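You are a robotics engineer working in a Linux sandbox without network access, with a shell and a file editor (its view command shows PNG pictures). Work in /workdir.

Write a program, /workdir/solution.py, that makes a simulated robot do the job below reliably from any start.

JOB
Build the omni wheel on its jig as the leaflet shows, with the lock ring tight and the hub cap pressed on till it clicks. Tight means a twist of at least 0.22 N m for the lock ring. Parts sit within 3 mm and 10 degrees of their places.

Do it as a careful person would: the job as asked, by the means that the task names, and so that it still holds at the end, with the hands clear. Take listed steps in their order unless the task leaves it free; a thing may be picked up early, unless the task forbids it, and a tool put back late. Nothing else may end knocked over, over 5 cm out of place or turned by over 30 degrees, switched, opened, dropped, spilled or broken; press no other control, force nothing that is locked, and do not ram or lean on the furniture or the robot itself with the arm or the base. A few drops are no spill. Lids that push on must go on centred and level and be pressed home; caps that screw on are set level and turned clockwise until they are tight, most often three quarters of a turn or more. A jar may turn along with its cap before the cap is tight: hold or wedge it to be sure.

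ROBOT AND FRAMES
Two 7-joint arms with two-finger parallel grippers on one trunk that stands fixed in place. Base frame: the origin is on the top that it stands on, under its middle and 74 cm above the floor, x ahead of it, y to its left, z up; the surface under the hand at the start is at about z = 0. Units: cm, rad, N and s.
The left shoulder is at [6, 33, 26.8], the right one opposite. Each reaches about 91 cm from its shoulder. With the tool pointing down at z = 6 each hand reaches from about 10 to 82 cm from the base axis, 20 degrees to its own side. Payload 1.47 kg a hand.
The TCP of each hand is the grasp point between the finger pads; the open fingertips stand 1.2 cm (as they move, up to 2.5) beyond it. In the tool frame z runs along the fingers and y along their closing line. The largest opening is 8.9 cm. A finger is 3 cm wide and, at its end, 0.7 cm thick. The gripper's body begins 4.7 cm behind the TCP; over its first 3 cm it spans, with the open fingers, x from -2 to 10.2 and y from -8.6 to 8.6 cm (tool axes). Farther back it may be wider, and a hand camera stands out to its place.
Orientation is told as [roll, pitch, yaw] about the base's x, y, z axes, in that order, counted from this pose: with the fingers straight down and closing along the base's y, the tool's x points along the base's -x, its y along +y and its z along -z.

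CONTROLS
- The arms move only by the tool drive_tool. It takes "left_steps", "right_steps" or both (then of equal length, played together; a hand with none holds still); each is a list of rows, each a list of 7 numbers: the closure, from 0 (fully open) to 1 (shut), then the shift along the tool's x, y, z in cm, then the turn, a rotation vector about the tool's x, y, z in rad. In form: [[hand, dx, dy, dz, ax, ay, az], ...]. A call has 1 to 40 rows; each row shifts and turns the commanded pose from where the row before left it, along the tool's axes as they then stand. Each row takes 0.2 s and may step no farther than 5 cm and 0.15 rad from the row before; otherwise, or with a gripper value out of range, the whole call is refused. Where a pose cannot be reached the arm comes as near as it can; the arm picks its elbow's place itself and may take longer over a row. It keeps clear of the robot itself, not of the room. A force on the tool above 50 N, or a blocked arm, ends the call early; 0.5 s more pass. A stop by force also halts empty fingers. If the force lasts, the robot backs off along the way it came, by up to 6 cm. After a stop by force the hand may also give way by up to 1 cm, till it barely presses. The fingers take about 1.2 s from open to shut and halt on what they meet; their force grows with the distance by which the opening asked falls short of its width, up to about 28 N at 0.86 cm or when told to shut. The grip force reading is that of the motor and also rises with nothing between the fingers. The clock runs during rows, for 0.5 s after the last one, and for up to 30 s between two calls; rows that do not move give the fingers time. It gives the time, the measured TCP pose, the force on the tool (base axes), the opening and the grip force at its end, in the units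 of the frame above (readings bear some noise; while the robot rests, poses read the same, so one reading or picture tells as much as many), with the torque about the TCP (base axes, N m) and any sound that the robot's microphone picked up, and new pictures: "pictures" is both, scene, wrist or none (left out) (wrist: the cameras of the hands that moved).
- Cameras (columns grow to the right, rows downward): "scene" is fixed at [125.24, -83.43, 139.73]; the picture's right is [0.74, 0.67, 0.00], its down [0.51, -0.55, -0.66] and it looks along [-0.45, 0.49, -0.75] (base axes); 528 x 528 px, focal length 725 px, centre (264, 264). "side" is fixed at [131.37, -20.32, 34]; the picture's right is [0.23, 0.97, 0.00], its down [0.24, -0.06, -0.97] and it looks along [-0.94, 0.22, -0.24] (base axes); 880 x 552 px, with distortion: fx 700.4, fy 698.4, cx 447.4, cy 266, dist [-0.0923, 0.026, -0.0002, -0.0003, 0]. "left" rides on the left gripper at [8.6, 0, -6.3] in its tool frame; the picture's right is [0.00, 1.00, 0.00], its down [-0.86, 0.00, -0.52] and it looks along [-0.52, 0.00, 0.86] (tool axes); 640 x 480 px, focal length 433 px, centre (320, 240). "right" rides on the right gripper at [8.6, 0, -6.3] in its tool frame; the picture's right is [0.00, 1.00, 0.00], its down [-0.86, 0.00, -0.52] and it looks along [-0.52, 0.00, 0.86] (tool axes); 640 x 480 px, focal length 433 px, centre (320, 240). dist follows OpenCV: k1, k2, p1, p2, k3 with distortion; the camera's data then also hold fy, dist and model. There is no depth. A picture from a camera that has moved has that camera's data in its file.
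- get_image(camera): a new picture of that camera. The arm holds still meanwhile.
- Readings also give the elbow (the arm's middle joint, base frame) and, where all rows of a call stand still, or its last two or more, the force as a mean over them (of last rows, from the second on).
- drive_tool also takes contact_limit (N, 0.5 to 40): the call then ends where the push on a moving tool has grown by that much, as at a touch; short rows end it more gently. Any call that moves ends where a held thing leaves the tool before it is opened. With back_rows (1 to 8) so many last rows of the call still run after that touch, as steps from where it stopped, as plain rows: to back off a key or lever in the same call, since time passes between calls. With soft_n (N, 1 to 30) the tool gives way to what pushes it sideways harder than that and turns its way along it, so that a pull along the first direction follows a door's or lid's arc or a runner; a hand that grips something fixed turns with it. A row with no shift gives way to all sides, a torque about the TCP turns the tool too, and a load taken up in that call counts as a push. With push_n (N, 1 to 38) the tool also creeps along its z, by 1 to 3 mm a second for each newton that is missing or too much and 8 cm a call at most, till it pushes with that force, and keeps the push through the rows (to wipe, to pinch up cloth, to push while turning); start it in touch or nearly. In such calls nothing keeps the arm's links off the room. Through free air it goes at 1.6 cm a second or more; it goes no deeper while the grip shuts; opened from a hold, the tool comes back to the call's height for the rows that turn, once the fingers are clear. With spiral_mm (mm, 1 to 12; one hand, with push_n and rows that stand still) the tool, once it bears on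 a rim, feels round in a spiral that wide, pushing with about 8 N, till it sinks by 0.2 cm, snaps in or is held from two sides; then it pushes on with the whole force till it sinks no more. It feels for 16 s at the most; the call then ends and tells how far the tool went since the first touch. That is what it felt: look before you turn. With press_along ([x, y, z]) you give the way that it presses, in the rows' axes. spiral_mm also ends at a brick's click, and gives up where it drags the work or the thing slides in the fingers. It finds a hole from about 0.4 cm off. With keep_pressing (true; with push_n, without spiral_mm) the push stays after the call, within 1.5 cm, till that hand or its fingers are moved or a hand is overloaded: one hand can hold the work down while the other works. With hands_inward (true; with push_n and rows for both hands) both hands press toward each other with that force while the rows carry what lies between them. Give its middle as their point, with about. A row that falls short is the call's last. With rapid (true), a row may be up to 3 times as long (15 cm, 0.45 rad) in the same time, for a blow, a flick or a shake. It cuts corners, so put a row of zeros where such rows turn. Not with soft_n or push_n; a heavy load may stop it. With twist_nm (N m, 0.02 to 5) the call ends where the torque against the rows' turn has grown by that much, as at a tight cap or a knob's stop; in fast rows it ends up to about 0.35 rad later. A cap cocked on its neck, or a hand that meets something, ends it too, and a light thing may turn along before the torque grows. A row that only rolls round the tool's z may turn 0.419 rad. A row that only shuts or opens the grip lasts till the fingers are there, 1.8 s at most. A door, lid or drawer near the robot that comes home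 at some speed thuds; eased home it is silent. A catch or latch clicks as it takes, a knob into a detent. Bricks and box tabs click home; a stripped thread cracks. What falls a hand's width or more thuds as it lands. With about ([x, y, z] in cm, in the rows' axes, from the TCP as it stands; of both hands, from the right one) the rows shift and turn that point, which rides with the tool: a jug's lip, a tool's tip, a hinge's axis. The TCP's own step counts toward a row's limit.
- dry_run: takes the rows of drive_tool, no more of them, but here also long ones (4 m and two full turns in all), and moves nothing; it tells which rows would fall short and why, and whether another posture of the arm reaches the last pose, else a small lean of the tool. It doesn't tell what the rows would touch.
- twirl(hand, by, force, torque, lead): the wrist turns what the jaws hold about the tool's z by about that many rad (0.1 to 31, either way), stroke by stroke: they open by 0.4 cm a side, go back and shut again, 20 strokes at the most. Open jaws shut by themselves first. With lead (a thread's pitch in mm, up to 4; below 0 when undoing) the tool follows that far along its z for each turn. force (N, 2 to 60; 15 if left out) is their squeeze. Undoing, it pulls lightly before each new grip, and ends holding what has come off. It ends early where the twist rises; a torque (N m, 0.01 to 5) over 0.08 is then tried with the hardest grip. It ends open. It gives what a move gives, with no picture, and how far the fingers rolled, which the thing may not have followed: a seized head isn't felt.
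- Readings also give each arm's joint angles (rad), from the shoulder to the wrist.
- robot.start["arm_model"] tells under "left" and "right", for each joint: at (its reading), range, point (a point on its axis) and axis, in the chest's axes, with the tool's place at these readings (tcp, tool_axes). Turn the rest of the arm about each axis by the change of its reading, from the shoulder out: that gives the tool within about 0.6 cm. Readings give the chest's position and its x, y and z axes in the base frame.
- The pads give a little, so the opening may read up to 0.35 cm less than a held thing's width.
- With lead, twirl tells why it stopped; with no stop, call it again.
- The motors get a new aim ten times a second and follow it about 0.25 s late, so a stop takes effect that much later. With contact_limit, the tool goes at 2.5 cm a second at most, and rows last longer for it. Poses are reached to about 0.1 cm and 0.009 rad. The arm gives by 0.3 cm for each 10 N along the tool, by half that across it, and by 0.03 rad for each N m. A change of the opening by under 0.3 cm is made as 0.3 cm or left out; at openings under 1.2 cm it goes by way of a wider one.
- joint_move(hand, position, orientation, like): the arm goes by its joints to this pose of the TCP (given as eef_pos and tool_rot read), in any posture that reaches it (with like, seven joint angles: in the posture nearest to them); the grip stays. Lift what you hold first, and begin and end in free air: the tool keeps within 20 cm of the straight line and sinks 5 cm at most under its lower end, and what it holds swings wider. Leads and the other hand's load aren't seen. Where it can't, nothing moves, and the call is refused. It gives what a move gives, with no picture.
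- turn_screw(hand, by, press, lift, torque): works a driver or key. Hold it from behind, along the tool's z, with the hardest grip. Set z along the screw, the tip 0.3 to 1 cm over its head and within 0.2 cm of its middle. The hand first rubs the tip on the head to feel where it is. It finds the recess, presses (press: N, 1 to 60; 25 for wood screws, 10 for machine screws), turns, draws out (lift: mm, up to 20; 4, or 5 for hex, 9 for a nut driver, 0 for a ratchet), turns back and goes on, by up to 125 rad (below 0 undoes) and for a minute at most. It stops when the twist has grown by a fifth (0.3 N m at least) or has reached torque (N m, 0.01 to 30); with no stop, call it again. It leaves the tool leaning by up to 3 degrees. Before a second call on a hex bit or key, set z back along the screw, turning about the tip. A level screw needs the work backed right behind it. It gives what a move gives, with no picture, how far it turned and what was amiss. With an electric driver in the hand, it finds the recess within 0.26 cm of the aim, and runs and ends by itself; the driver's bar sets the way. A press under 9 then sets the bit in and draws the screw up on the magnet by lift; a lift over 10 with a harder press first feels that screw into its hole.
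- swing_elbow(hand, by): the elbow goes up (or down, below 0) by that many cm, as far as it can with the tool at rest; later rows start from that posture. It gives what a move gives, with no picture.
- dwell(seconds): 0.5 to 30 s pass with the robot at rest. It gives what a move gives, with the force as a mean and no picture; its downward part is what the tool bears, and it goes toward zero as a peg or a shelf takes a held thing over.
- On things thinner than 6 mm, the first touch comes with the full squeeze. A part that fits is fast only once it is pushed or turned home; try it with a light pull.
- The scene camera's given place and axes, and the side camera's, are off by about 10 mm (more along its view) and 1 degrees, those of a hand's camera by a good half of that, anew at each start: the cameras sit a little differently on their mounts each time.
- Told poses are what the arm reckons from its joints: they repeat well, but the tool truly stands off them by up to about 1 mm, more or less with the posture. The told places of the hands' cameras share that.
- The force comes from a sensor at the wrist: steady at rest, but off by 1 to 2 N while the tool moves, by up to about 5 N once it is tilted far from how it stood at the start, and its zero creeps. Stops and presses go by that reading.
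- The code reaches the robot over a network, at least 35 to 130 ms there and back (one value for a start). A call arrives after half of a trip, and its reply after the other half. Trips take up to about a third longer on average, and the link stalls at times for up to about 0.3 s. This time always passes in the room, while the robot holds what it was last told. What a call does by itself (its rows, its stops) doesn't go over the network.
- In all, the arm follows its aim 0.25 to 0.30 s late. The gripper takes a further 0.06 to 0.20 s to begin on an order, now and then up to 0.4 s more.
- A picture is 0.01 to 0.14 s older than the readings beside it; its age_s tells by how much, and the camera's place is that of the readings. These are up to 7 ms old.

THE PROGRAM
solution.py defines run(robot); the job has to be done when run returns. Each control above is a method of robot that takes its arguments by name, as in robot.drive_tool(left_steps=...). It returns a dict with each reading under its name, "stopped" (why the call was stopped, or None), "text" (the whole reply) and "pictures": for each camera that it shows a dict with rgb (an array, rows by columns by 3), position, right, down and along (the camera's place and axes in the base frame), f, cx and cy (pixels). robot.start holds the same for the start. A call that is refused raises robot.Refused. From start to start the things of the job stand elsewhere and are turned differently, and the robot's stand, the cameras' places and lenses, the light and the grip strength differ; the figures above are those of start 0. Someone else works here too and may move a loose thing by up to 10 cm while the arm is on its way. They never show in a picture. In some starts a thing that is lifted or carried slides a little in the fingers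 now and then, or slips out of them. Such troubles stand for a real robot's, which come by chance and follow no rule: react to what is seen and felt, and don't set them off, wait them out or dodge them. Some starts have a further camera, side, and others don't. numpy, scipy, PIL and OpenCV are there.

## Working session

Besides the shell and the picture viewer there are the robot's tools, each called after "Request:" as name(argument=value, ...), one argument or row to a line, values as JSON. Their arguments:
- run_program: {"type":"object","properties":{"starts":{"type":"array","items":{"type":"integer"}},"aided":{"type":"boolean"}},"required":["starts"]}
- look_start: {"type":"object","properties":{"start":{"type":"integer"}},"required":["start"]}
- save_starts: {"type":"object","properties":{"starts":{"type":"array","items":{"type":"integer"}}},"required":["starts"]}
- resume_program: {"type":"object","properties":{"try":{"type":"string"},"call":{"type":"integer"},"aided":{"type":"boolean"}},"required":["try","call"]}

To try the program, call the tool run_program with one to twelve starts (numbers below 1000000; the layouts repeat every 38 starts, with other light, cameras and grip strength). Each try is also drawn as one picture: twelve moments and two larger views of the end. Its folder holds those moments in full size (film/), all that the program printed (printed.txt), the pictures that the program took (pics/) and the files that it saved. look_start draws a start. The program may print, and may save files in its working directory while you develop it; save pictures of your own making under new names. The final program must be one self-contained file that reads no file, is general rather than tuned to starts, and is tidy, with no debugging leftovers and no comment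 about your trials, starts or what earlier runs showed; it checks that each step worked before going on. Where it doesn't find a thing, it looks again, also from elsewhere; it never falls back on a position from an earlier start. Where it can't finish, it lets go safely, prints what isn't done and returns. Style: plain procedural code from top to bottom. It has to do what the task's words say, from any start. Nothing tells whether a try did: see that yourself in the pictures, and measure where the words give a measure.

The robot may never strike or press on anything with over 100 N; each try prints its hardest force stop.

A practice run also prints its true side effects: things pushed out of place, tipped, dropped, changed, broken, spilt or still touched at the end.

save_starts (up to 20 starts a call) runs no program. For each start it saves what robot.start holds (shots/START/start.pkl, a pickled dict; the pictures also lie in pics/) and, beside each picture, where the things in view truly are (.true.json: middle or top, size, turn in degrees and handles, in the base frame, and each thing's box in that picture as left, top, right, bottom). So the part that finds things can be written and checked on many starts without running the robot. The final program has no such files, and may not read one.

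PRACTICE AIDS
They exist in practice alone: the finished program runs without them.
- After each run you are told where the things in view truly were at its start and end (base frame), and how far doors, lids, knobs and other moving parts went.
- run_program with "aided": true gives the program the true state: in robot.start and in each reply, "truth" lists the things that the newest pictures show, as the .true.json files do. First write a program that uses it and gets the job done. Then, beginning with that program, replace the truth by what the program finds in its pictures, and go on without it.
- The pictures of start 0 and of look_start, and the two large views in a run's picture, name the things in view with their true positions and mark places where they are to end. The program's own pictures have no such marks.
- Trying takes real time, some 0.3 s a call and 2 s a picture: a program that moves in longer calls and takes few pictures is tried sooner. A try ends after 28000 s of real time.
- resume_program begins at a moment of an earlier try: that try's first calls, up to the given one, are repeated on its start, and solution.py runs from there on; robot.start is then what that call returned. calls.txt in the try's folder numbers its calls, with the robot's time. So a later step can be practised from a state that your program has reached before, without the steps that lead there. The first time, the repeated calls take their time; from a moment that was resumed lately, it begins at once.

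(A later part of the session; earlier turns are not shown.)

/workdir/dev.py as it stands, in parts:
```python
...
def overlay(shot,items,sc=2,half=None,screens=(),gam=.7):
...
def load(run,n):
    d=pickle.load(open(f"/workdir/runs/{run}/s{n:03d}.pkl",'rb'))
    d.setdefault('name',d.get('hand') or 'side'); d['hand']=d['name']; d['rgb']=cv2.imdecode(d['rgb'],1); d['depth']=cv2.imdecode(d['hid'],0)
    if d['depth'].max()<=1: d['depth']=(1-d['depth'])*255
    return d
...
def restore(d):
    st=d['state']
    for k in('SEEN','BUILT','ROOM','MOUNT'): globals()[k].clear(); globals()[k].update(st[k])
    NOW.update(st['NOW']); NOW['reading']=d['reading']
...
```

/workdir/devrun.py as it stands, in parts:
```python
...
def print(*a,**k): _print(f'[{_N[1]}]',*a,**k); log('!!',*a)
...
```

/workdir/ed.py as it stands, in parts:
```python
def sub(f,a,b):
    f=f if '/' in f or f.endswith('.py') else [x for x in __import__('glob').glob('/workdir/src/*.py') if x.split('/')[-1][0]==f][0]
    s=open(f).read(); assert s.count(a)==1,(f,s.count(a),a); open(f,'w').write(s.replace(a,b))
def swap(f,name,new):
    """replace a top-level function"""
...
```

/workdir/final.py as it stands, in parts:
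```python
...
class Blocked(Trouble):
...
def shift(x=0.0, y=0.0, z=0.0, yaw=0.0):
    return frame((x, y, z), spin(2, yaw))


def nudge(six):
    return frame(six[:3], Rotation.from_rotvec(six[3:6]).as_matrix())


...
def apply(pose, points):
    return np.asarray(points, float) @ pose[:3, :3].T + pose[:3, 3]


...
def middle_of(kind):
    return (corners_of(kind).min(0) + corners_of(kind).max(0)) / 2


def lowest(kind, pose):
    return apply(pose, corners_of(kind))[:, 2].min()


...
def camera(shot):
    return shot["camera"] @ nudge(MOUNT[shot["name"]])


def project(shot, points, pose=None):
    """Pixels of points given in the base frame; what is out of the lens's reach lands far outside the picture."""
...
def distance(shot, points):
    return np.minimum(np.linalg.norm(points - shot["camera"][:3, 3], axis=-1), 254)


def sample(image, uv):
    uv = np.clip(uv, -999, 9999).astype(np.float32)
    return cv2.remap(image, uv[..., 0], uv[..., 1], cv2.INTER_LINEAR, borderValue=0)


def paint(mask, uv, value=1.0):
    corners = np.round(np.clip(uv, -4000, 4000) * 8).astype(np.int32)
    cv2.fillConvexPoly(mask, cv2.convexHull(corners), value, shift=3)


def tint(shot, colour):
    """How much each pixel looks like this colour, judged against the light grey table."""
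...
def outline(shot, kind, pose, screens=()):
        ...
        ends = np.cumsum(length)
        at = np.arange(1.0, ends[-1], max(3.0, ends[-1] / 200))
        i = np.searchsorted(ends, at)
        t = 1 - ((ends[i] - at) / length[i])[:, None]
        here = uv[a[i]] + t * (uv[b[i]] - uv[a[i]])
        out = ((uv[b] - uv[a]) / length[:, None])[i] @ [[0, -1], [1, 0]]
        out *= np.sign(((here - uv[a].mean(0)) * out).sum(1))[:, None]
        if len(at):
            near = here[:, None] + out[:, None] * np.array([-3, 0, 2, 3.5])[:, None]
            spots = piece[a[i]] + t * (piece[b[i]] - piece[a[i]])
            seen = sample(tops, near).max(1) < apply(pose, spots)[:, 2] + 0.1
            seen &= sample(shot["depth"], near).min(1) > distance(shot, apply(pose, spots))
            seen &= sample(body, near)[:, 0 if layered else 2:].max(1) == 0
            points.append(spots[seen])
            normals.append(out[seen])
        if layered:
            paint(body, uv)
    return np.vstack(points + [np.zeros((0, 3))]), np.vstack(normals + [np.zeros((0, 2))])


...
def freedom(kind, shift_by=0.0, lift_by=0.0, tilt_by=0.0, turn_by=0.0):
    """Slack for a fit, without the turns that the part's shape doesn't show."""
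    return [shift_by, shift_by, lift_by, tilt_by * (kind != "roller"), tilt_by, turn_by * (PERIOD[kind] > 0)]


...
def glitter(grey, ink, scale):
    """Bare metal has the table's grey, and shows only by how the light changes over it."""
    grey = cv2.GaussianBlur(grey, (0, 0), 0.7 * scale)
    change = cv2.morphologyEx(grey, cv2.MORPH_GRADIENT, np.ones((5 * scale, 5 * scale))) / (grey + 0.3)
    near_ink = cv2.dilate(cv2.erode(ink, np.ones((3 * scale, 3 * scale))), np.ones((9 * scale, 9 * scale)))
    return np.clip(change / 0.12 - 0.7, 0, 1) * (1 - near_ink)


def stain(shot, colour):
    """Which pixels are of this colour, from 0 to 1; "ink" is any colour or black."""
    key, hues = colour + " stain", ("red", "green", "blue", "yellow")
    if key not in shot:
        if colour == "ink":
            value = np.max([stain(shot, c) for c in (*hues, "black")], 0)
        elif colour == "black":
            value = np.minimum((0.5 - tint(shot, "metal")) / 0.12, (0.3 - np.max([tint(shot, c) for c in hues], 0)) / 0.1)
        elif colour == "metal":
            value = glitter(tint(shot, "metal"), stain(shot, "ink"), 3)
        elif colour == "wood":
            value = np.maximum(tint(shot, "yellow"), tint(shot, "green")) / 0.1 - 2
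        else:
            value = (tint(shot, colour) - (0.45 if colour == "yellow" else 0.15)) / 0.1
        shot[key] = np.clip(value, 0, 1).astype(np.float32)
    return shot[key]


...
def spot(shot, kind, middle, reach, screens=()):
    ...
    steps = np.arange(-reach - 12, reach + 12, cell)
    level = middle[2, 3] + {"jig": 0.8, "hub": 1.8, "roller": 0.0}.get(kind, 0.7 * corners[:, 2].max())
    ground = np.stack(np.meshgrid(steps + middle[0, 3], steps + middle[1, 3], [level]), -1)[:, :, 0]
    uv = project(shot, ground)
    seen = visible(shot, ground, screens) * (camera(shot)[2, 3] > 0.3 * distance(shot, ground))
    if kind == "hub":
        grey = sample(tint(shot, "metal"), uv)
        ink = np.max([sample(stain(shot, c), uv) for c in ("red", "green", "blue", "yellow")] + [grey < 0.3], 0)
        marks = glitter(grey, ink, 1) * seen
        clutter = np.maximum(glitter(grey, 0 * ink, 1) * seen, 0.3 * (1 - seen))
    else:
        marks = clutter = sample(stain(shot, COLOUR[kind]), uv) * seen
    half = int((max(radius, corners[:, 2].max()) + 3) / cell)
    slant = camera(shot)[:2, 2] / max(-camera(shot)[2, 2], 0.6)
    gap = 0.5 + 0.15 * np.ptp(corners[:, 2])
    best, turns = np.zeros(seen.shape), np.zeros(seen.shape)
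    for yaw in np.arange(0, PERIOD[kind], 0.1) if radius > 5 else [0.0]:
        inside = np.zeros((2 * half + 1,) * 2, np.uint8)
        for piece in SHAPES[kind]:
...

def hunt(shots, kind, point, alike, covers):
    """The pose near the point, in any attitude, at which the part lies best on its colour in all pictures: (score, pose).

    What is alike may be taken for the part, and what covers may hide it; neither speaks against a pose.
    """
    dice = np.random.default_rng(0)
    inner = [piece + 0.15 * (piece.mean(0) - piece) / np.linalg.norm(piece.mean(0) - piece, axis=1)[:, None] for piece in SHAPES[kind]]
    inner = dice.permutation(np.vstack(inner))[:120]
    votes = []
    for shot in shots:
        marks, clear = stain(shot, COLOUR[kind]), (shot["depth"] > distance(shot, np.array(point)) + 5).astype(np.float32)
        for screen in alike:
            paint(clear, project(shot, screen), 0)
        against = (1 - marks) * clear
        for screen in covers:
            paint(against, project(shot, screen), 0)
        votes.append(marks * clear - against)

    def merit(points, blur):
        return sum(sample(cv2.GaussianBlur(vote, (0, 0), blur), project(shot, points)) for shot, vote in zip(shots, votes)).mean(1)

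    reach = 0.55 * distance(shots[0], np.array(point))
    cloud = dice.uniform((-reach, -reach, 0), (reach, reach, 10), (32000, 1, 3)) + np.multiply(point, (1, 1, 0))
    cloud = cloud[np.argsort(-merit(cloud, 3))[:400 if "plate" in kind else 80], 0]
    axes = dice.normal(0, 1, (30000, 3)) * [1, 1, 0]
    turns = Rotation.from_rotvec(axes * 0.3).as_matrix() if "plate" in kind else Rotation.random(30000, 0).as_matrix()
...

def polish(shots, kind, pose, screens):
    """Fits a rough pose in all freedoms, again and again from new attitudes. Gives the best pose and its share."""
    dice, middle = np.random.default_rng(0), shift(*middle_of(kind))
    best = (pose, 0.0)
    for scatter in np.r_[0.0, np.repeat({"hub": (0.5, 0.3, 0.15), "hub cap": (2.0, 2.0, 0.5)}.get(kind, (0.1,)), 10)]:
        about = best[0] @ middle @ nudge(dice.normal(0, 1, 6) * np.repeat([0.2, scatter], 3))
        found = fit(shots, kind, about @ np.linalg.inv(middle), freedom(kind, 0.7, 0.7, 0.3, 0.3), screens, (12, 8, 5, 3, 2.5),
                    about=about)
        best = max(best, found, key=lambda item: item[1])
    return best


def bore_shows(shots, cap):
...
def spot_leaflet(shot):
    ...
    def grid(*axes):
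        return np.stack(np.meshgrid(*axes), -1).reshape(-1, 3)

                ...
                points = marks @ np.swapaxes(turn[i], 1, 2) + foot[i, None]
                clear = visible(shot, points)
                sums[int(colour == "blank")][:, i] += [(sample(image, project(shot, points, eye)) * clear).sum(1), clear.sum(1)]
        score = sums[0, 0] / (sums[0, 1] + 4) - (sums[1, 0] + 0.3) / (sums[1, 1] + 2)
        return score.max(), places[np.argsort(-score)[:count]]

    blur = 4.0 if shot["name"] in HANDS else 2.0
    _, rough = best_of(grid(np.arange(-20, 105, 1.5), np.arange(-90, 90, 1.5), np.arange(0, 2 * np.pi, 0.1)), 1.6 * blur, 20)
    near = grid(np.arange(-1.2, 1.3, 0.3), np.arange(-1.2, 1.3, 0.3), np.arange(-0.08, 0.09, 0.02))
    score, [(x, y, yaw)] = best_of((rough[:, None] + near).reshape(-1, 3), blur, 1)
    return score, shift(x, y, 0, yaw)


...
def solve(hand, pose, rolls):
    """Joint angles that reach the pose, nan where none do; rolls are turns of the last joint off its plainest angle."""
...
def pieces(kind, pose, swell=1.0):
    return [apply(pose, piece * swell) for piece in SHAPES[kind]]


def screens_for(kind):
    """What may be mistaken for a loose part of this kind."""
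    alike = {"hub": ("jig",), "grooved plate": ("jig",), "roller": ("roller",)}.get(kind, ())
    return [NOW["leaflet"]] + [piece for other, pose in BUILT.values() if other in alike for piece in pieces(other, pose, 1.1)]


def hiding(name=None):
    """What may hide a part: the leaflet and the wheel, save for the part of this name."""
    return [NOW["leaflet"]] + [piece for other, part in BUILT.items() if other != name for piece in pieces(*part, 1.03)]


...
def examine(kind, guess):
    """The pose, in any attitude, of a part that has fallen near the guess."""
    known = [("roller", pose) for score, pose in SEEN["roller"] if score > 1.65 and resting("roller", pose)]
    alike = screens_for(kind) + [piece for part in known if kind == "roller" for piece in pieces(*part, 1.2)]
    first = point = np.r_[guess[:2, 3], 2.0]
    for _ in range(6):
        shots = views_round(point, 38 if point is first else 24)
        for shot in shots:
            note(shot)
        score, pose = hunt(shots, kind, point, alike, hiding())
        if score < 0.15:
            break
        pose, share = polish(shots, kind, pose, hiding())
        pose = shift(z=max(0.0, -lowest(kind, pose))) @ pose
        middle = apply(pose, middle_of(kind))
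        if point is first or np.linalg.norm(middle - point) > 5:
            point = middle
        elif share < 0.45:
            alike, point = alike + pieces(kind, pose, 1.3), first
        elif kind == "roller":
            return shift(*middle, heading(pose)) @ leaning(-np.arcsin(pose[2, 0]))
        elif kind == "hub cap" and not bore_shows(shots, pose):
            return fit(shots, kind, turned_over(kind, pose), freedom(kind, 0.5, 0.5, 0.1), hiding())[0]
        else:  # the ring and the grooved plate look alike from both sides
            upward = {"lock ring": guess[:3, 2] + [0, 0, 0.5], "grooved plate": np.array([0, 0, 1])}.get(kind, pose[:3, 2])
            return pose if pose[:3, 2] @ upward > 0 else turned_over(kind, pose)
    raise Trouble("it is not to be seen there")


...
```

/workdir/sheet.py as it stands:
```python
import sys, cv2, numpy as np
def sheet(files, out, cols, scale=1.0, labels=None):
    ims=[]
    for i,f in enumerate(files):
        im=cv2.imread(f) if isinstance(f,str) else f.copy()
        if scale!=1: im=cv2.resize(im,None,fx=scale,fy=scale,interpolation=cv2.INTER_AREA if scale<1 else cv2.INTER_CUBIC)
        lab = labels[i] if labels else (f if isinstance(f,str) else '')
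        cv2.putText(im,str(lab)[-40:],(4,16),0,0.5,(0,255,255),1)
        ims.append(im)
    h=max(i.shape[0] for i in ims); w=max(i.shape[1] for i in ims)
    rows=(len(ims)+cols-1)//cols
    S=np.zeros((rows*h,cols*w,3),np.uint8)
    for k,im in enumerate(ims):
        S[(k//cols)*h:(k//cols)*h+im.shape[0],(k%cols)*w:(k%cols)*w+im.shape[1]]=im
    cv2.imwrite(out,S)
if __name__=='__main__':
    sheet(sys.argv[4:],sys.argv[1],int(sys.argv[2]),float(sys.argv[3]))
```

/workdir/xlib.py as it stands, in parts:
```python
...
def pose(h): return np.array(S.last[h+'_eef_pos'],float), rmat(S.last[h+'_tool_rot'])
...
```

```bash
cd /workdir; cat dev.py; for d in runs/023_*; do echo $d $(ls $d/s*.pkl | wc -l) $(grep INJECTED $d/log.txt | cut -c1-80) ; tail -3 $d/log.txt | cut -c1-170 | head -2; done; cat /tmp/a4.py
```

```text
import glob,pickle,json
for _f in sorted(glob.glob('/workdir/src/*.py')): exec(compile(open(_f).read(),_f,'exec'))
from sheet import sheet
np.set_printoptions(precision=3,suppress=True,linewidth=170)
def old_shot(pic,hand,width=8.88):
    cam=frame(pic['position'],Rotation.from_matrix(np.c_[pic['right'],pic['down'],pic['along']]).as_matrix())
    s=dict(rgb=pic['rgb'],camera=cam,hand=hand,focal=np.array([pic['f'],pic.get('fy',pic['f'])]),centre=np.array([pic['cx'],pic['cy']])-.5,dist=pic.get('dist',[0,0]))
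    s['hidden']=np.zeros(pic['rgb'].shape[:2],np.uint8)
    if hand: s['hidden'][320:,:175]=1; s['hidden'][320:,480:]=1
    return s
def overlay(shot,items,sc=2,half=None,screens=(),gam=.7):
    im=cv2.resize(((shot['rgb'][:,:,::-1]/255.)**gam*280).clip(0,255).astype(np.uint8),None,fx=sc,fy=sc,interpolation=cv2.INTER_CUBIC)
    for kind,pose in items:
        p,n,t,f=edges(shot,kind,pose,2.5,screens)
        if len(p)==0: continue
        uv=project(shot,apply(pose,p))
        for a,b,ok in zip(uv,t,f):
            cv2.circle(im,tuple((((a+.5)*sc-.5)*16).astype(int)),14,(0,255,255) if ok and np.linalg.norm(a-b)<1.2 else (255,0,255),-1,cv2.LINE_AA,4)
    if half:
        u,v=(project(shot,apply(items[0][1],[[0,0,1.]]))[0]*sc); im=cv2.getRectSubPix(im,(int(2*half*sc),)*2,(float(u),float(v)))
    return im
def load(run,n):
    d=pickle.load(open(f"/workdir/runs/{run}/s{n:03d}.pkl",'rb'))
    d.setdefault('name',d.get('hand') or 'side'); d['hand']=d['name']; d['rgb']=cv2.imdecode(d['rgb'],1); d['depth']=cv2.imdecode(d['hid'],0)
    if d['depth'].max()<=1: d['depth']=(1-d['depth'])*255
    return d
def tool_of(d,h=None):
    h=h or d['hand']; r=d['reading']
    return frame(r[h+'_eef_pos'],Rotation.from_euler('xyz',r[h+'_tool_rot']).as_matrix())@DOWN
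def start(n):
    st=pickle.load(open(f'/workdir/shots/{n}/start.pkl','rb')); NOW['reading']=st
    for h in HANDS: NOW[h]={'closure':0,'load':None}
    for h in MOUNT: MOUNT[h]=np.zeros(6)
    return st
def things(n):
    T={}
    for f in glob.glob(f'/workdir/shots/{n}/pics/*.true.json'):
        for t in json.load(open(f))['things']: T[(t['name'],tuple(t['centre']))]=t
    return list(T.values())
def restore(d):
    st=d['state']
    for k in('SEEN','BUILT','ROOM','MOUNT'): globals()[k].clear(); globals()[k].update(st[k])
    NOW.update(st['NOW']); NOW['reading']=d['reading']
V=lambda p:between(np.eye(4),p)
def P4(p): return '(%.2f %.2f %.2f y%.1f t%.1f)'%(*p[:3,3],np.degrees(heading(p)),np.degrees(np.arccos(np.clip(abs(p[2,2]),0,1))))
def tp(d,kind,near=None):
    T=[t for t in d['reading'].get('truth',[]) if t['name']=={'hub':'wheel hub'}.get(kind,kind)]
    if not T: return None
    t=min(T,key=lambda t:np.hypot(t['centre'][0]-near[0],t['centre'][1]-near[1])) if near is not None else T[0]
    return shift(*t['centre'][:2],t['centre'][2] if kind=='roller' else t['foot_top_z'][0],np.radians(t['yaw']+90*(kind=='roller')))
runs/023_start0 19 [50 t=96 r=153] !! hub: INJECTED r=4.6 fast=False
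[61 t=112 r=164] judge hub False None
[73 t=127 r=179] hunt hub 0.54 mid [61.04  1.47  1.33] tilt 107 truth [([46.6, 3.4, 3.8], 0)]
runs/023_start11 22 [71 t=140 r=175] !! hub: INJECTED r=0.4 fast=False
[82 t=158 r=188] judge hub False None
[93 t=173 r=209] hunt hub 0.51 mid [ 20.84 -40.8    1.35] tilt 108 truth [([37.3, -20.6, 4.4], 24)]
runs/023_start13 85 [364 t=514 r=511] !! cover plate: INJECTED r=3.6 fast=True
[375 t=530 r=519] judge cover plate False None
[385 t=543 r=530] hunt cover plate 0.85 mid [35.16  9.9   1.05] tilt 4 truth [([35.2, 9.9, 1.2], 5)]
runs/023_start15 21 [61 t=115 r=177] !! hub: INJECTED r=7.4 fast=True
[72 t=132 r=188] judge hub False None
[82 t=145 r=201] hunt hub 0.75 mid [ 25.99 -35.47   1.58] tilt 100 truth [([45.6, -22.4, 3.3], 57)]
runs/023_start16 19 [54 t=101 r=147] !! hub: INJECTED r=0.3 fast=False
[65 t=118 r=158] judge hub False None
[77 t=132 r=174] hunt hub 0.89 mid [52.74 11.16  2.16] tilt 101 truth [([53.0, 11.8, 1.6], 108)]
runs/023_start21 20 [65 t=122 r=174] !! hub: INJECTED r=2.8 fast=True
[76 t=138 r=186] judge hub False None
[86 t=149 r=205] hunt hub 0.60 mid [ 10.61 -28.72   1.41] tilt 103 truth [([23.1, -22.5, 3.8], 0)]
runs/023_start22 19 [64 t=132 r=189] !! hub: INJECTED r=8.4 fast=False
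[75 t=150 r=200] judge hub False None
[87 t=166 r=214] hunt hub 0.75 mid [36.9  -6.24  1.67] tilt 120 truth [([35.2, -7.6, 3.8], 0)]
runs/023_start24 19 [59 t=111 r=144] !! hub: INJECTED r=0.0 fast=False
[71 t=128 r=157] judge hub False None
[81 t=139 r=181] hunt hub 0.54 mid [ 47.85 -18.74   1.41] tilt 109 truth [([37.8, -9.0, 2.4], 114)]
runs/023_start27 19 [58 t=109 r=135] !! hub: INJECTED r=0.0 fast=False
[69 t=127 r=148] judge hub False None
[87 t=185 r=245] hunt hub 0.90 mid [ 13.51 -28.12   3.89] tilt 34 truth [([15.8, -28.2, 1.6], 108)]
runs/023_start3 19 [50 t=96 r=141] !! hub: INJECTED r=4.1 fast=True
[61 t=115 r=155] judge hub False None
[71 t=129 r=170] hunt hub 0.72 mid [59.01 -9.54  3.03] tilt 10 truth [([57.8, -9.5, 3.8], 0)]
runs/023_start37 19 [56 t=110 r=140] !! hub: INJECTED r=0.3 fast=False
[67 t=128 r=152] judge hub False None
[78 t=144 r=175] hunt hub 0.85 mid [39.65 -1.95  3.3 ] tilt 25 truth [([38.1, -1.7, 1.6], 108)]
runs/023_start7 27 [92 t=164 r=205] !! grooved plate: INJECTED r=6.6 fast=False
[103 t=184 r=219] judge grooved plate False None
[115 t=201 r=247] hunt grooved plate 0.56 mid [ 36.47 -15.22   1.03] tilt 7 truth [([36.5, -15.3, 1.2], 7)]
import os; os.environ['OMP_NUM_THREADS']='1'
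exec(open('/workdir/dev.py').read())
cv2.setNumThreads(1)
import time,re,sys
from multiprocessing import Pool
cases=[('019_start15','grooved plate',[24,25,26]),('020_start21','grooved plate',[23,24,25]),('020_start22','cover plate',[89,90,91])]
for f in sorted(glob.glob('runs/02[12]*/log.txt')):
    for l in open(f):
        m=re.search(r'DROP (.*) aim .*? (\[\d+, \d+(, \d+)?\])',l) or re.search(r'fit judge (grooved plate) (\[.*?\]).*tilt',l)
        if m: cases.append((f.split('/')[1],m[1],eval(m[2])))
cases=[c for c in cases if len(sys.argv)<2 or c[1] in sys.argv[1:]]
def one(c):
    run,kind,ns=c
    S=[load(run,n) for n in ns]; restore(S[-1])
    pt=apply(camera(S[0]),(0,0,28)); pt[2]=2
    T=[x for x in S[-1]['reading']['truth'] if x['name']=={'hub':'wheel hub'}.get(kind,kind)]
    t=time.time(); sc,r=hunt(S,kind,pt,screens_for(kind),hiding())
    p,sh=polish(S,kind,r,hiding()); t=time.time()-t
    mid=apply(p,middle_of(kind))
    return '%s %s %s %.1fs %.2f tilt %.0f share %.2f'%(run,kind,ns,t,sc,np.degrees(np.arccos(p[2,2])),sh)+' '+str(T and ((mid-T[0]['centre']).round(1),T[0]['tilt'],'off %.0f'%np.hypot(*(pt[:2]-T[0]['centre'][:2])))), overlay(S[0],[(kind,p)],1,100)
with Pool(4) as P: R=P.map(one,cases,1)
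for r in R: print(r[0])
sheet([r[1] for r in R],'/tmp/a.png',8)
```

```bash
cd /workdir; cat sheet.py; cat > /tmp/b1.py <<'E'
exec(open('/workdir/dev.py').read())
ims=[]
for r in (0,11,15,21,22,24,27,3):
    run=f'023_start{r}'; n=len(glob.glob(f'runs/{run}/s*.pkl'))
    s=load(run,n-1); restore(s)
    a=s['rgb'][:,:,::-1].copy(); m=(stain(s,'metal')*255).astype(np.uint8)
    b=cv2.cvtColor(m,cv2.COLOR_GRAY2BGR); b[s['depth']<255,0]=200
    ims+=[cv2.resize(a,None,fx=.6,fy=.6),cv2.resize(b,None,fx=.6,fy=.6)]
sheet(ims,'/tmp/a.png',4)
E
python3 /tmp/b1.py
```

```text
import sys, cv2, numpy as np
def sheet(files, out, cols, scale=1.0, labels=None):
    ims=[]
    for i,f in enumerate(files):
        im=cv2.imread(f) if isinstance(f,str) else f.copy()
        if scale!=1: im=cv2.resize(im,None,fx=scale,fy=scale,interpolation=cv2.INTER_AREA if scale<1 else cv2.INTER_CUBIC)
        lab = labels[i] if labels else (f if isinstance(f,str) else '')
        cv2.putText(im,str(lab)[-40:],(4,16),0,0.5,(0,255,255),1)
        ims.append(im)
    h=max(i.shape[0] for i in ims); w=max(i.shape[1] for i in ims)
    rows=(len(ims)+cols-1)//cols
    S=np.zeros((rows*h,cols*w,3),np.uint8)
    for k,im in enumerate(ims):
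        S[(k//cols)*h:(k//cols)*h+im.shape[0],(k%cols)*w:(k%cols)*w+im.shape[1]]=im
    cv2.imwrite(out,S)
if __name__=='__main__':
    sheet(sys.argv[4:],sys.argv[1],int(sys.argv[2]),float(sys.argv[3]))
```

View /tmp/a.png

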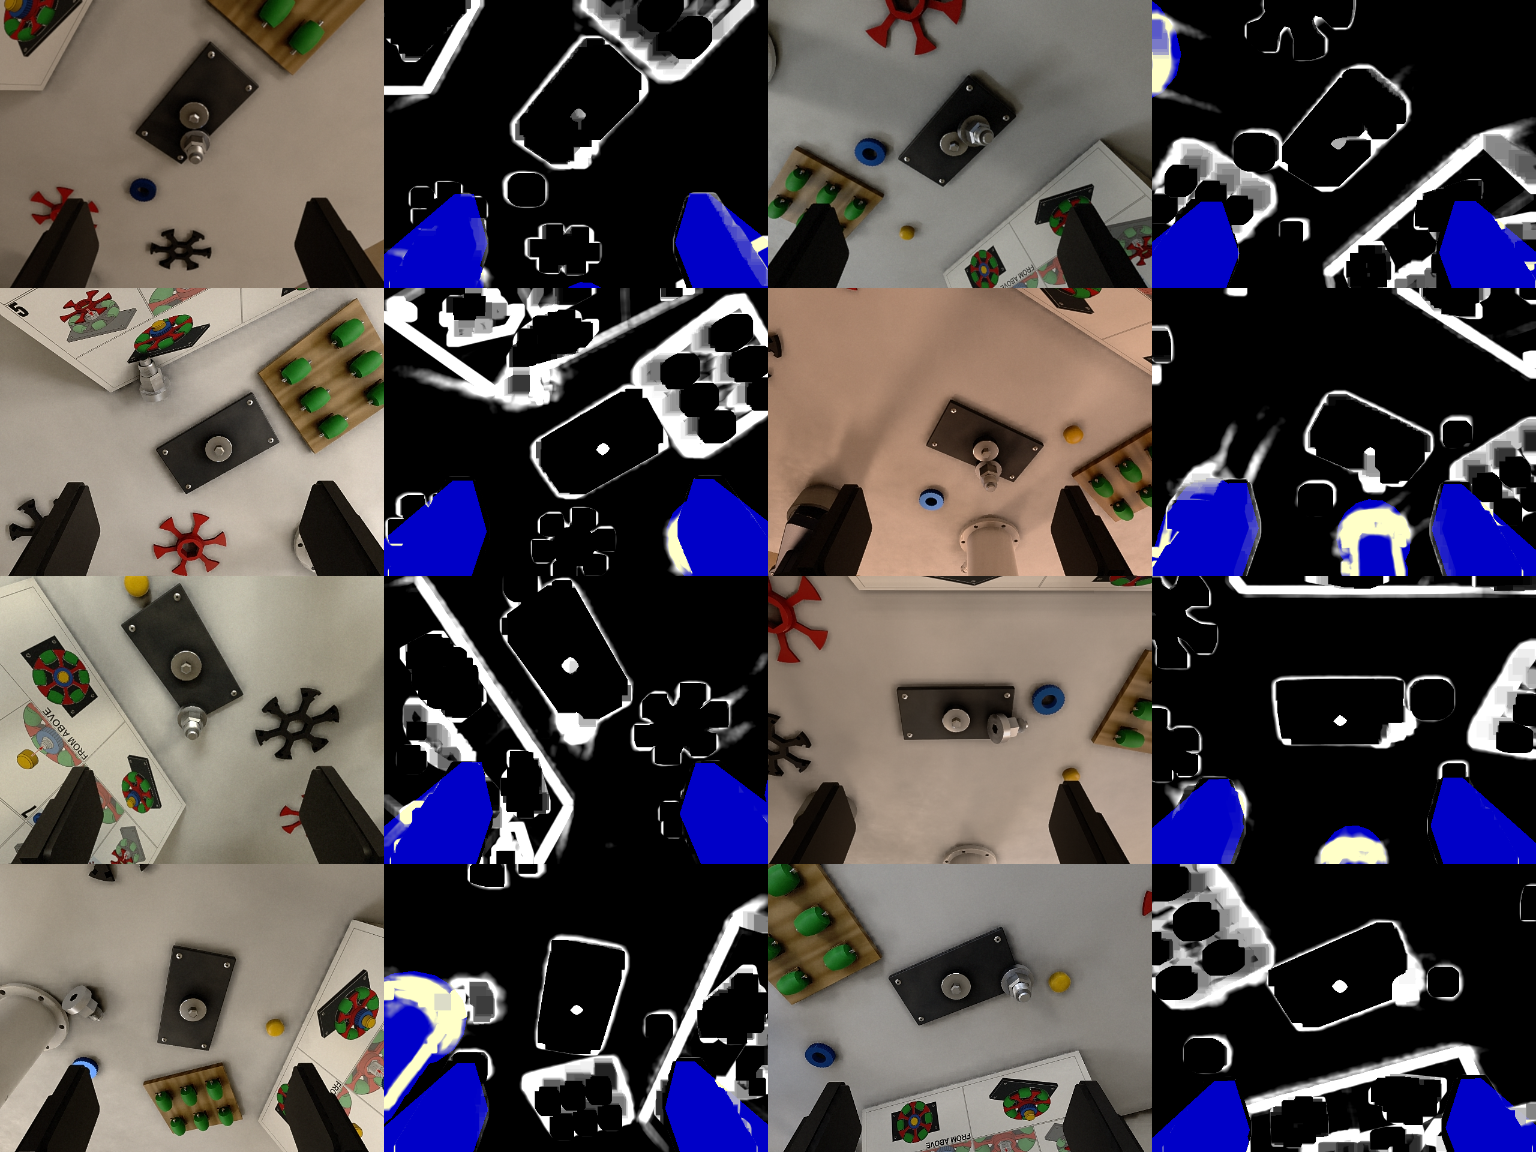

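```bash
cd /workdir; cat ed.py; cat > /tmp/e1.py <<'E'
from ed import *
swap('c','glitter','''def glitter(grey, size):
    """Bare metal has the table's grey, and shows only by how the light changes over it."""
    grey = cv2.GaussianBlur(grey, (0, 0), 0.14 * size)
    return np.clip(cv2.morphologyEx(grey, cv2.MORPH_GRADIENT, np.ones((size, size))) / (grey + 0.3) / 0.12 - 0.7, 0, 1)


def near(marks, least, size):
    """The surroundings of those marks that are at least so many pixels wide."""
    return cv2.dilate(cv2.erode(marks.astype(np.float32), np.ones((least, least))), np.ones((size, size)))
''')
sub('c','''        elif colour == "metal":
            value = glitter(tint(shot, "metal"), stain(shot, "ink"), 3)
''','')
sub('c','''        marks = glitter(grey, ink, 1) * seen
        clutter = np.maximum(glitter(grey, 0 * ink, 1) * seen, 0.3 * (1 - seen))
''','''        marks = glitter(grey, 5) * (1 - near(ink, 3, 9)) * seen
        clutter = np.maximum(glitter(grey, 5) * seen, 0.3 * (1 - seen))
''')
sub('c','''            near = here[:, None] + out[:, None] * np.array([-3, 0, 2, 3.5])[:, None]
''','''            across = here[:, None] + out[:, None] * np.array([-3, 0, 2, 3.5])[:, None]
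''')
sub('c','sample(tops, near)','sample(tops, across)')
sub('c','sample(shot["depth"], near)','sample(shot["depth"], across)')
sub('c','sample(body, near)','sample(body, across)')
sub('c','''    near = grid(np.arange(-1.2''','''    steps = grid(np.arange(-1.2''')
sub('c','(rough[:, None] + near)','(rough[:, None] + steps)')
sub('c','''def hunt(shots, kind, point, alike, covers):
    """The pose near the point, in any attitude, at which the part lies best on its colour in all pictures: (score, pose).

    What is alike may be taken for the part, and what covers may hide it; neither speaks against a pose.
    """
''','''def silhouette(shot, bodies):
    mask = np.zeros(shot["depth"].shape, np.float32)
    for body in bodies:
        if ((body - camera(shot)[:3, 3]) @ camera(shot)[:3, 2]).max() > 1:
            paint(mask, project(shot, body))
    return mask


def signs(shot, kind, alike, covers):
    """How much each pixel speaks for the part being there (1) or against it (-1).

    What is alike may be taken for the part, and what covers may hide it; neither speaks against it.
    """
    if kind == "hub":
        black = silhouette(shot, [apply(BUILT["jig"][1], SHAPES["jig"][-1])])
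        ink = np.max([stain(shot, "ink"), stain(shot, "wood"), black], 0)
        plain = 1 - near(ink, 9, 25)
        marks = np.maximum(glitter(tint(shot, "metal"), 13) * plain, near(black, 5, 1) * (1 - stain(shot, "black")))
        against = (1 - marks) * np.maximum(plain, near(np.maximum(stain(shot, "ink"), stain(shot, "wood")), 9, 9))
    else:
        marks = stain(shot, COLOUR[kind])
        against = (1 - marks) * (1 - silhouette(shot, covers))
    return (marks - against) * (1 - silhouette(shot, alike)) * (shot["depth"] == 255)


def hunt(shots, kind, point, alike, covers):
    """The pose near the point, in any attitude, at which the part lies best on its signs in all pictures: (score, pose)."""
''')
sub('c','''    votes = []
    for shot in shots:
        marks, clear = stain(shot, COLOUR[kind]), (shot["depth"] > distance(shot, np.array(point)) + 5).astype(np.float32)
        for screen in alike:
            paint(clear, project(shot, screen), 0)
        against = (1 - marks) * clear
        for screen in covers:
            paint(against, project(shot, screen), 0)
        votes.append(marks * clear - against)
''','''    votes = [signs(shot, kind, alike, covers) for shot in shots]
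''')
E
PYTHONPATH=. python3 /tmp/e1.py
cat > /tmp/b1.py <<'E'
exec(open('/workdir/dev.py').read())
ims=[]
for r in (0,11,15,21,22,24,27,3):
    run=f'023_start{r}'; n=len(glob.glob(f'runs/{run}/s*.pkl'))
    s=load(run,n-1); restore(s)
    alike=[NOW['leaflet']]+pieces(*BUILT['jig'],1.0)[:-1]
    a=s['rgb'][:,:,::-1].copy(); m=(signs(s,'hub',alike,hiding())*127+128).astype(np.uint8)
    b=cv2.cvtColor(m,cv2.COLOR_GRAY2BGR)
    ims+=[cv2.resize(a,None,fx=.6,fy=.6),cv2.resize(b,None,fx=.6,fy=.6)]
sheet(ims,'/tmp/a.png',4)
E
python3 /tmp/b1.py
```

```text
def sub(f,a,b):
    f=f if '/' in f or f.endswith('.py') else [x for x in __import__('glob').glob('/workdir/src/*.py') if x.split('/')[-1][0]==f][0]
    s=open(f).read(); assert s.count(a)==1,(f,s.count(a),a); open(f,'w').write(s.replace(a,b))
def swap(f,name,new):
    """replace a top-level function"""
    import re
    f=[x for x in __import__('glob').glob('/workdir/src/*.py') if x.split('/')[-1][0]==f][0]
    s=open(f).read(); m=re.search(r'^def '+name+r'\(.*?(?=^\S|\Z)',s[:],re.S|re.M)
    i=s.index('def '+name+'(') if s.startswith('def '+name+'(') else s.index('\ndef '+name+'(')+1
    m=re.compile(r'\n\n\n(?=\S)|\Z').search(s,i)
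    t=s[m.start():]
    open(f,'w').write(s[:i]+new.strip('\n')+(t if t else '\n') if new.strip() else s[:i].rstrip('\n')+(t if t else '\n'))
```

View /tmp/a.png

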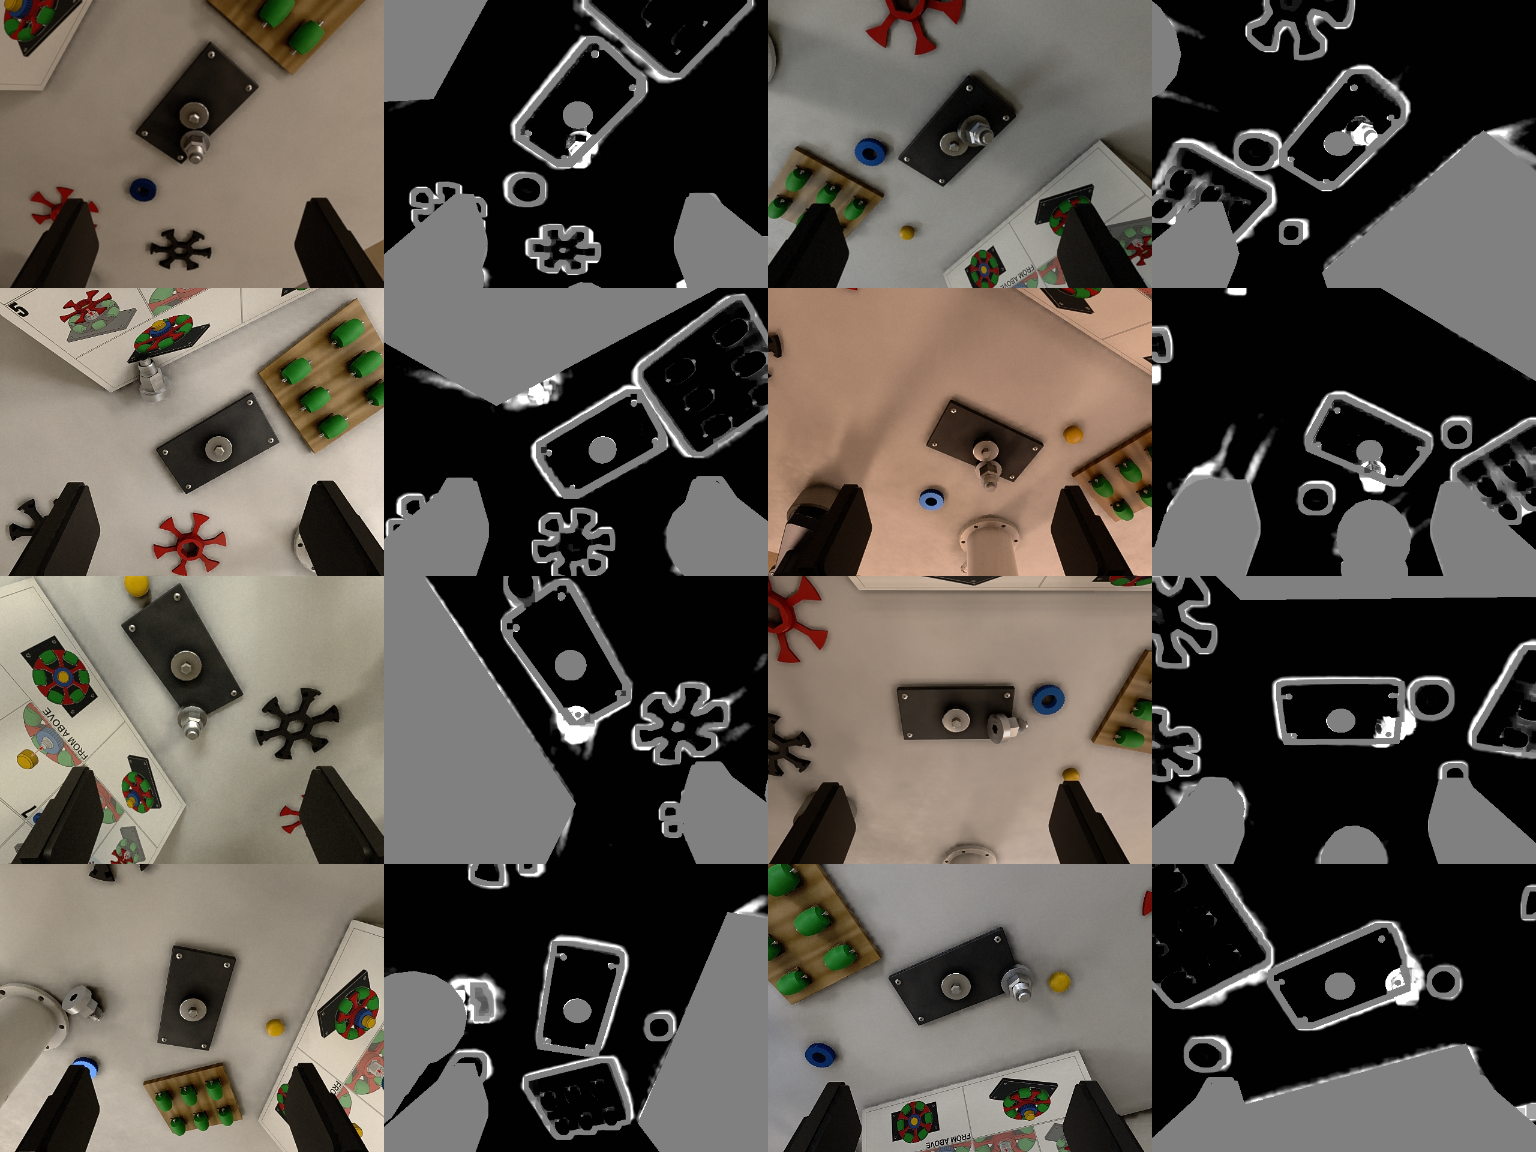

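```bash
cd /workdir; cat > /tmp/e2.py <<'E'
from ed import *
sub('c','''        best = max(best, found, key=lambda item: item[1])
    return best
''','''        if found[1] > best[1] and lowest(kind, found[0]) > -0.5:
            best = found
    return best
''')
sub('f','''    alike = screens_for(kind) + [piece for part in known if kind == "roller" for piece in pieces(*part, 1.2)]
''','''    alike = screens_for(kind) + [piece for part in known if kind == "roller" for piece in pieces(*part, 1.2)]
    if kind == "hub":  # it shows well against the jig's black base
        alike.pop()
''')
E
PYTHONPATH=. python3 /tmp/e2.py
cat > /tmp/b2.py <<'E'
import os; os.environ['OMP_NUM_THREADS']='1'
exec(open('/workdir/dev.py').read())
cv2.setNumThreads(1)
import time,re,sys
from multiprocessing import Pool
cases=[('019_start15','grooved plate',[24,25,26]),('020_start21','grooved plate',[23,24,25]),('020_start22','cover plate',[89,90,91])]
for f in sorted(glob.glob('runs/02[12]*/log.txt')):
    for l in open(f):
        m=re.search(r'DROP (.*) aim .*? (\[\d+, \d+(, \d+)?\])',l) or re.search(r'fit judge (grooved plate) (\[.*?\]).*tilt',l)
        if m: cases.append((f.split('/')[1],m[1],eval(m[2])))
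for f in sorted(glob.glob('runs/023*/log.txt')):
    r=f.split('/')[1]; n=len(glob.glob(f'runs/{r}/s*.pkl')); k=re.search(r'!! (.*): INJ',open(f).read())[1]
    cases.append((r,k,[n-2,n-1,n]))
for f in sorted(glob.glob('runs/02[5-9]*/log.txt')+glob.glob('runs/03*/log.txt')):
    for l in open(f):
        m=re.search(r'polish (.*) (\[\d+, \d+(, \d+)?\])',l)
        if m and (not('025_start0' in f or '025_start11' in f) or eval(m[2])[0] in (17,20,26,44,59,53)): cases.append((f.split('/')[1],m[1],eval(m[2])))
cases=[c for c in cases if len(sys.argv)<2 or c[1] in sys.argv[1:] or c[0] in sys.argv[1:]]
def one(c):
    run,kind,ns=c
    S=[load(run,n) for n in ns]; restore(S[-1])
    A=sum(np.eye(3)-np.outer(camera(s)[:3,2],camera(s)[:3,2]) for s in S); b=sum((np.eye(3)-np.outer(camera(s)[:3,2],camera(s)[:3,2]))@camera(s)[:3,3] for s in S)
    pt=np.linalg.solve(A,b); pt[2]=2
    T=[x for x in S[-1]['reading']['truth'] if x['name']=={'hub':'wheel hub'}.get(kind,kind)]
    alike=screens_for(kind)
    if kind=='hub': alike.pop()
    t=time.time(); sc,r=hunt(S,kind,pt,alike,hiding())
    p,sh=polish(S,kind,r,hiding()); t=time.time()-t
    mid=apply(p,middle_of(kind))
    return '%s %s %s %.1fs far %.0f %.2f tilt %.0f>%.0f share %.2f'%(run,kind,ns,t,distance(S[0],pt),sc,np.degrees(np.arccos(r[2,2])),np.degrees(np.arccos(p[2,2])),sh)+' '+str(T and ((mid-T[0]['centre']).round(1),T[0]['tilt'],'off %.0f'%np.hypot(*(pt[:2]-T[0]['centre'][:2])))), overlay(S[0],[(kind,p)],1,100)
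with Pool(2) as P: R=P.map(one,cases,1)
for r in R: print(r[0])
sheet([r[1] for r in R],'/tmp/a.png',8)
E
time python3 /tmp/b2.py hub
```

```text
022_start13 hub [14, 15, 16] 1.9s far 30 0.15 tilt 142>142 share 0.00 (array([50.4, 10.8,  0.8]), 108, 'off 32')
022_start13 hub [17, 18, 19] 2.9s far 26 0.76 tilt 120>108 share 0.89 (array([ 0.1, -0. , -0.1]), 108, 'off 0')
022_start14 hub [19, 20, 21] 2.7s far 30 0.86 tilt 5>1 share 0.73 (array([ 0. ,  0. , -0.1]), 0, 'off 5')
022_start24 hub [14, 15, 16] 2.7s far 30 0.78 tilt 111>108 share 0.85 (array([-0.1,  0.1, -0. ]), 108, 'off 11')
022_start24 hub [17, 18, 19] 2.7s far 26 0.79 tilt 113>108 share 0.84 (array([-0. ,  0.1, -0. ]), 108, 'off 0')
022_start30 hub [14, 15, 16] 2.7s far 30 0.85 tilt 107>108 share 0.76 (array([ 0.1,  0.1, -0.1]), 108, 'off 11')
022_start30 hub [17, 18, 19] 2.9s far 26 0.80 tilt 105>106 share 0.25 (array([1.2, 1.6, 0.3]), 108, 'off 0')
022_start8 hub [18, 19, 20] 2.8s far 30 0.87 tilt 8>0 share 0.81 (array([-0. , -0.1, -0.1]), 0, 'off 3')
023_start0 hub [17, 18, 19] 2.6s far 38 0.52 tilt 8>1 share 0.76 (array([-0. , -0. , -0.1]), 0, 'off 0')
023_start11 hub [20, 21, 22] 2.5s far 38 0.53 tilt 175>140 share 0.47 (array([ 0.2, -0.5, -0.3]), 24, 'off 4')
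023_start15 hub [19, 20, 21] 2.4s far 38 0.66 tilt 163>106 share 0.82 (array([0.4, 1.7, 0.3]), 57, 'off 9')
023_start16 hub [17, 18, 19] 2.8s far 38 0.89 tilt 91>108 share 0.83 (array([-0. , -0. , -0.1]), 108, 'off 18')
023_start21 hub [18, 19, 20] 2.8s far 38 0.64 tilt 9>0 share 0.82 (array([ 0.1, -0. , -0. ]), 0, 'off 9')
023_start22 hub [17, 18, 19] 2.6s far 38 0.81 tilt 123>116 share 0.44 (array([ 1.4,  1. , -2.4]), 0, 'off 0')
023_start24 hub [17, 18, 19] 2.7s far 38 0.68 tilt 117>114 share 0.92 (array([ 0.1, -0. , -0.1]), 114, 'off 8')
023_start27 hub [17, 18, 19] 2.6s far 38 0.52 tilt 125>98 share 0.35 (array([-0.9,  1.4,  0.2]), 108, 'off 16')
023_start3 hub [17, 18, 19] 2.7s far 38 0.78 tilt 22>0 share 0.76 (array([ 0.1, -0.1, -0.1]), 0, 'off 9')
023_start37 hub [17, 18, 19] 2.6s far 38 0.84 tilt 106>108 share 0.80 (array([ 0. ,  0. , -0.2]), 108, 'off 18')
025_start0 hub [17, 18, 19] 2.7s far 38 0.50 tilt 7>1 share 0.78 (array([-0. , -0. , -0.1]), 0, 'off 0')
025_start0 hub [20, 21, 22] 2.7s far 25 0.46 tilt 53>0 share 0.84 (array([-0.1, -0. , -0.1]), 0, 'off 13')
025_start0 hub [26, 27, 28] 2.8s far 25 0.61 tilt 2>0 share 0.76 (array([-0. , -0.1, -0.1]), 0, 'off 0')
025_start0 hub [44, 45, 46] 2.9s far 25 0.59 tilt 2>0 share 0.79 (array([-0. , -0.1, -0.1]), 0, 'off 0')
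025_start0 hub [53, 54, 55] 2.8s far 25 0.50 tilt 7>0 share 0.74 (array([-0. , -0.1, -0.1]), 0, 'off 2')
025_start0 hub [59, 60, 61] 2.8s far 25 0.64 tilt 26>1 share 0.75 (array([-0.1, -0. , -0.1]), 0, 'off 14')
025_start11 hub [20, 21, 22] 2.6s far 38 0.47 tilt 174>94 share 0.45 (array([-0.4, -1.2,  0.2]), 29, 'off 4')
real	0m35.429s
user	1m4.654s
sys	0m2.600s
```

```bash
cd /workdir; cat > /tmp/e3.py <<'E'
from ed import *
swap('c','polish','''def polish(shots, kind, pose, screens):
    """Fits a rough pose in all freedoms, again and again from new attitudes. Gives the best pose and its share."""
    dice, middle = np.random.default_rng(0), shift(*0.8 * middle_of(kind))
    best = (pose, 0.0)
    for scatter in np.r_[0.0, np.repeat([2.0, 0.4, 0.12], {"hub": (120, 20, 10), "hub cap": (20, 10, 0)}.get(kind, (0, 0, 10)))]:
        about = (pose if scatter > 1 else best[0]) @ middle @ nudge(dice.normal(0, 1, 6) * np.repeat([0.2, scatter], 3))
        found = fit(shots, kind, about @ np.linalg.inv(middle), freedom(kind, 0.7, 0.7, 0.3, 0.3), screens, (12, 8, 5, 3, 2.5),
                    about=about)
        if found[1] > best[1] and lowest(kind, found[0]) > -0.5:
            best = found
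    return best
''')
E
PYTHONPATH=. python3 /tmp/e3.py; time python3 /tmp/b2.py hub
```

```text
022_start13 hub [14, 15, 16] 3.3s far 30 0.15 tilt 142>142 share 0.00 (array([50.4, 10.8,  0.8]), 108, 'off 32')
022_start13 hub [17, 18, 19] 7.9s far 26 0.76 tilt 120>108 share 0.89 (array([ 0.1, -0. , -0.1]), 108, 'off 0')
022_start14 hub [19, 20, 21] 7.6s far 30 0.86 tilt 5>0 share 0.72 (array([ 0. ,  0. , -0.1]), 0, 'off 5')
022_start24 hub [14, 15, 16] 7.7s far 30 0.78 tilt 111>108 share 0.85 (array([-0.1,  0.1, -0. ]), 108, 'off 11')
022_start24 hub [17, 18, 19] 7.8s far 26 0.79 tilt 113>108 share 0.85 (array([-0. ,  0.1, -0. ]), 108, 'off 0')
022_start30 hub [14, 15, 16] 7.8s far 30 0.85 tilt 107>108 share 0.76 (array([ 0.1,  0.1, -0.1]), 108, 'off 11')
022_start30 hub [17, 18, 19] 8.0s far 26 0.80 tilt 105>108 share 0.81 (array([ 0.1,  0. , -0.1]), 108, 'off 0')
022_start8 hub [18, 19, 20] 7.8s far 30 0.87 tilt 8>1 share 0.81 (array([-0. , -0.1, -0.1]), 0, 'off 3')
023_start0 hub [17, 18, 19] 7.4s far 38 0.52 tilt 8>1 share 0.76 (array([-0. , -0. , -0.1]), 0, 'off 0')
023_start11 hub [20, 21, 22] 7.5s far 38 0.53 tilt 175>82 share 0.43 (array([-0.9, -1.4,  0.6]), 24, 'off 4')
023_start15 hub [19, 20, 21] 7.1s far 38 0.66 tilt 163>93 share 0.76 (array([0.5, 0.8, 0.8]), 57, 'off 9')
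023_start16 hub [17, 18, 19] 7.7s far 38 0.89 tilt 91>108 share 0.83 (array([-0. , -0. , -0.1]), 108, 'off 18')
023_start21 hub [18, 19, 20] 7.6s far 38 0.64 tilt 9>0 share 0.84 (array([ 0.1, -0. , -0. ]), 0, 'off 9')
023_start22 hub [17, 18, 19] 7.6s far 38 0.81 tilt 123>121 share 0.50 (array([ 0.2, -1. , -2.1]), 0, 'off 0')
023_start24 hub [17, 18, 19] 7.5s far 38 0.68 tilt 117>114 share 0.91 (array([ 0.1, -0. , -0.1]), 114, 'off 8')
023_start27 hub [17, 18, 19] 7.6s far 38 0.52 tilt 125>108 share 0.82 (array([-0.1,  0.1, -0.1]), 108, 'off 16')
023_start3 hub [17, 18, 19] 7.9s far 38 0.78 tilt 22>1 share 0.77 (array([ 0.1, -0.1, -0.1]), 0, 'off 9')
023_start37 hub [17, 18, 19] 7.7s far 38 0.84 tilt 106>108 share 0.81 (array([-0. ,  0. , -0.2]), 108, 'off 18')
025_start0 hub [17, 18, 19] 7.7s far 38 0.50 tilt 7>1 share 0.78 (array([-0.1, -0. , -0.1]), 0, 'off 0')
025_start0 hub [20, 21, 22] 7.5s far 25 0.46 tilt 53>0 share 0.85 (array([-0.1, -0. , -0.1]), 0, 'off 13')
025_start0 hub [26, 27, 28] 8.4s far 25 0.61 tilt 2>0 share 0.76 (array([-0. , -0.1, -0.1]), 0, 'off 0')
025_start0 hub [44, 45, 46] 8.1s far 25 0.59 tilt 2>0 share 0.79 (array([-0. , -0.1, -0.1]), 0, 'off 0')
025_start0 hub [53, 54, 55] 8.4s far 25 0.50 tilt 7>0 share 0.74 (array([-0. , -0.1, -0.1]), 0, 'off 2')
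025_start0 hub [59, 60, 61] 8.0s far 25 0.64 tilt 26>1 share 0.75 (array([-0.1, -0. , -0.1]), 0, 'off 14')
025_start11 hub [20, 21, 22] 7.7s far 38 0.47 tilt 174>123 share 0.45 (array([ 0.3, -0.8,  0.4]), 29, 'off 4')
real	1m37.308s
user	3m4.750s
sys	0m3.655s
```

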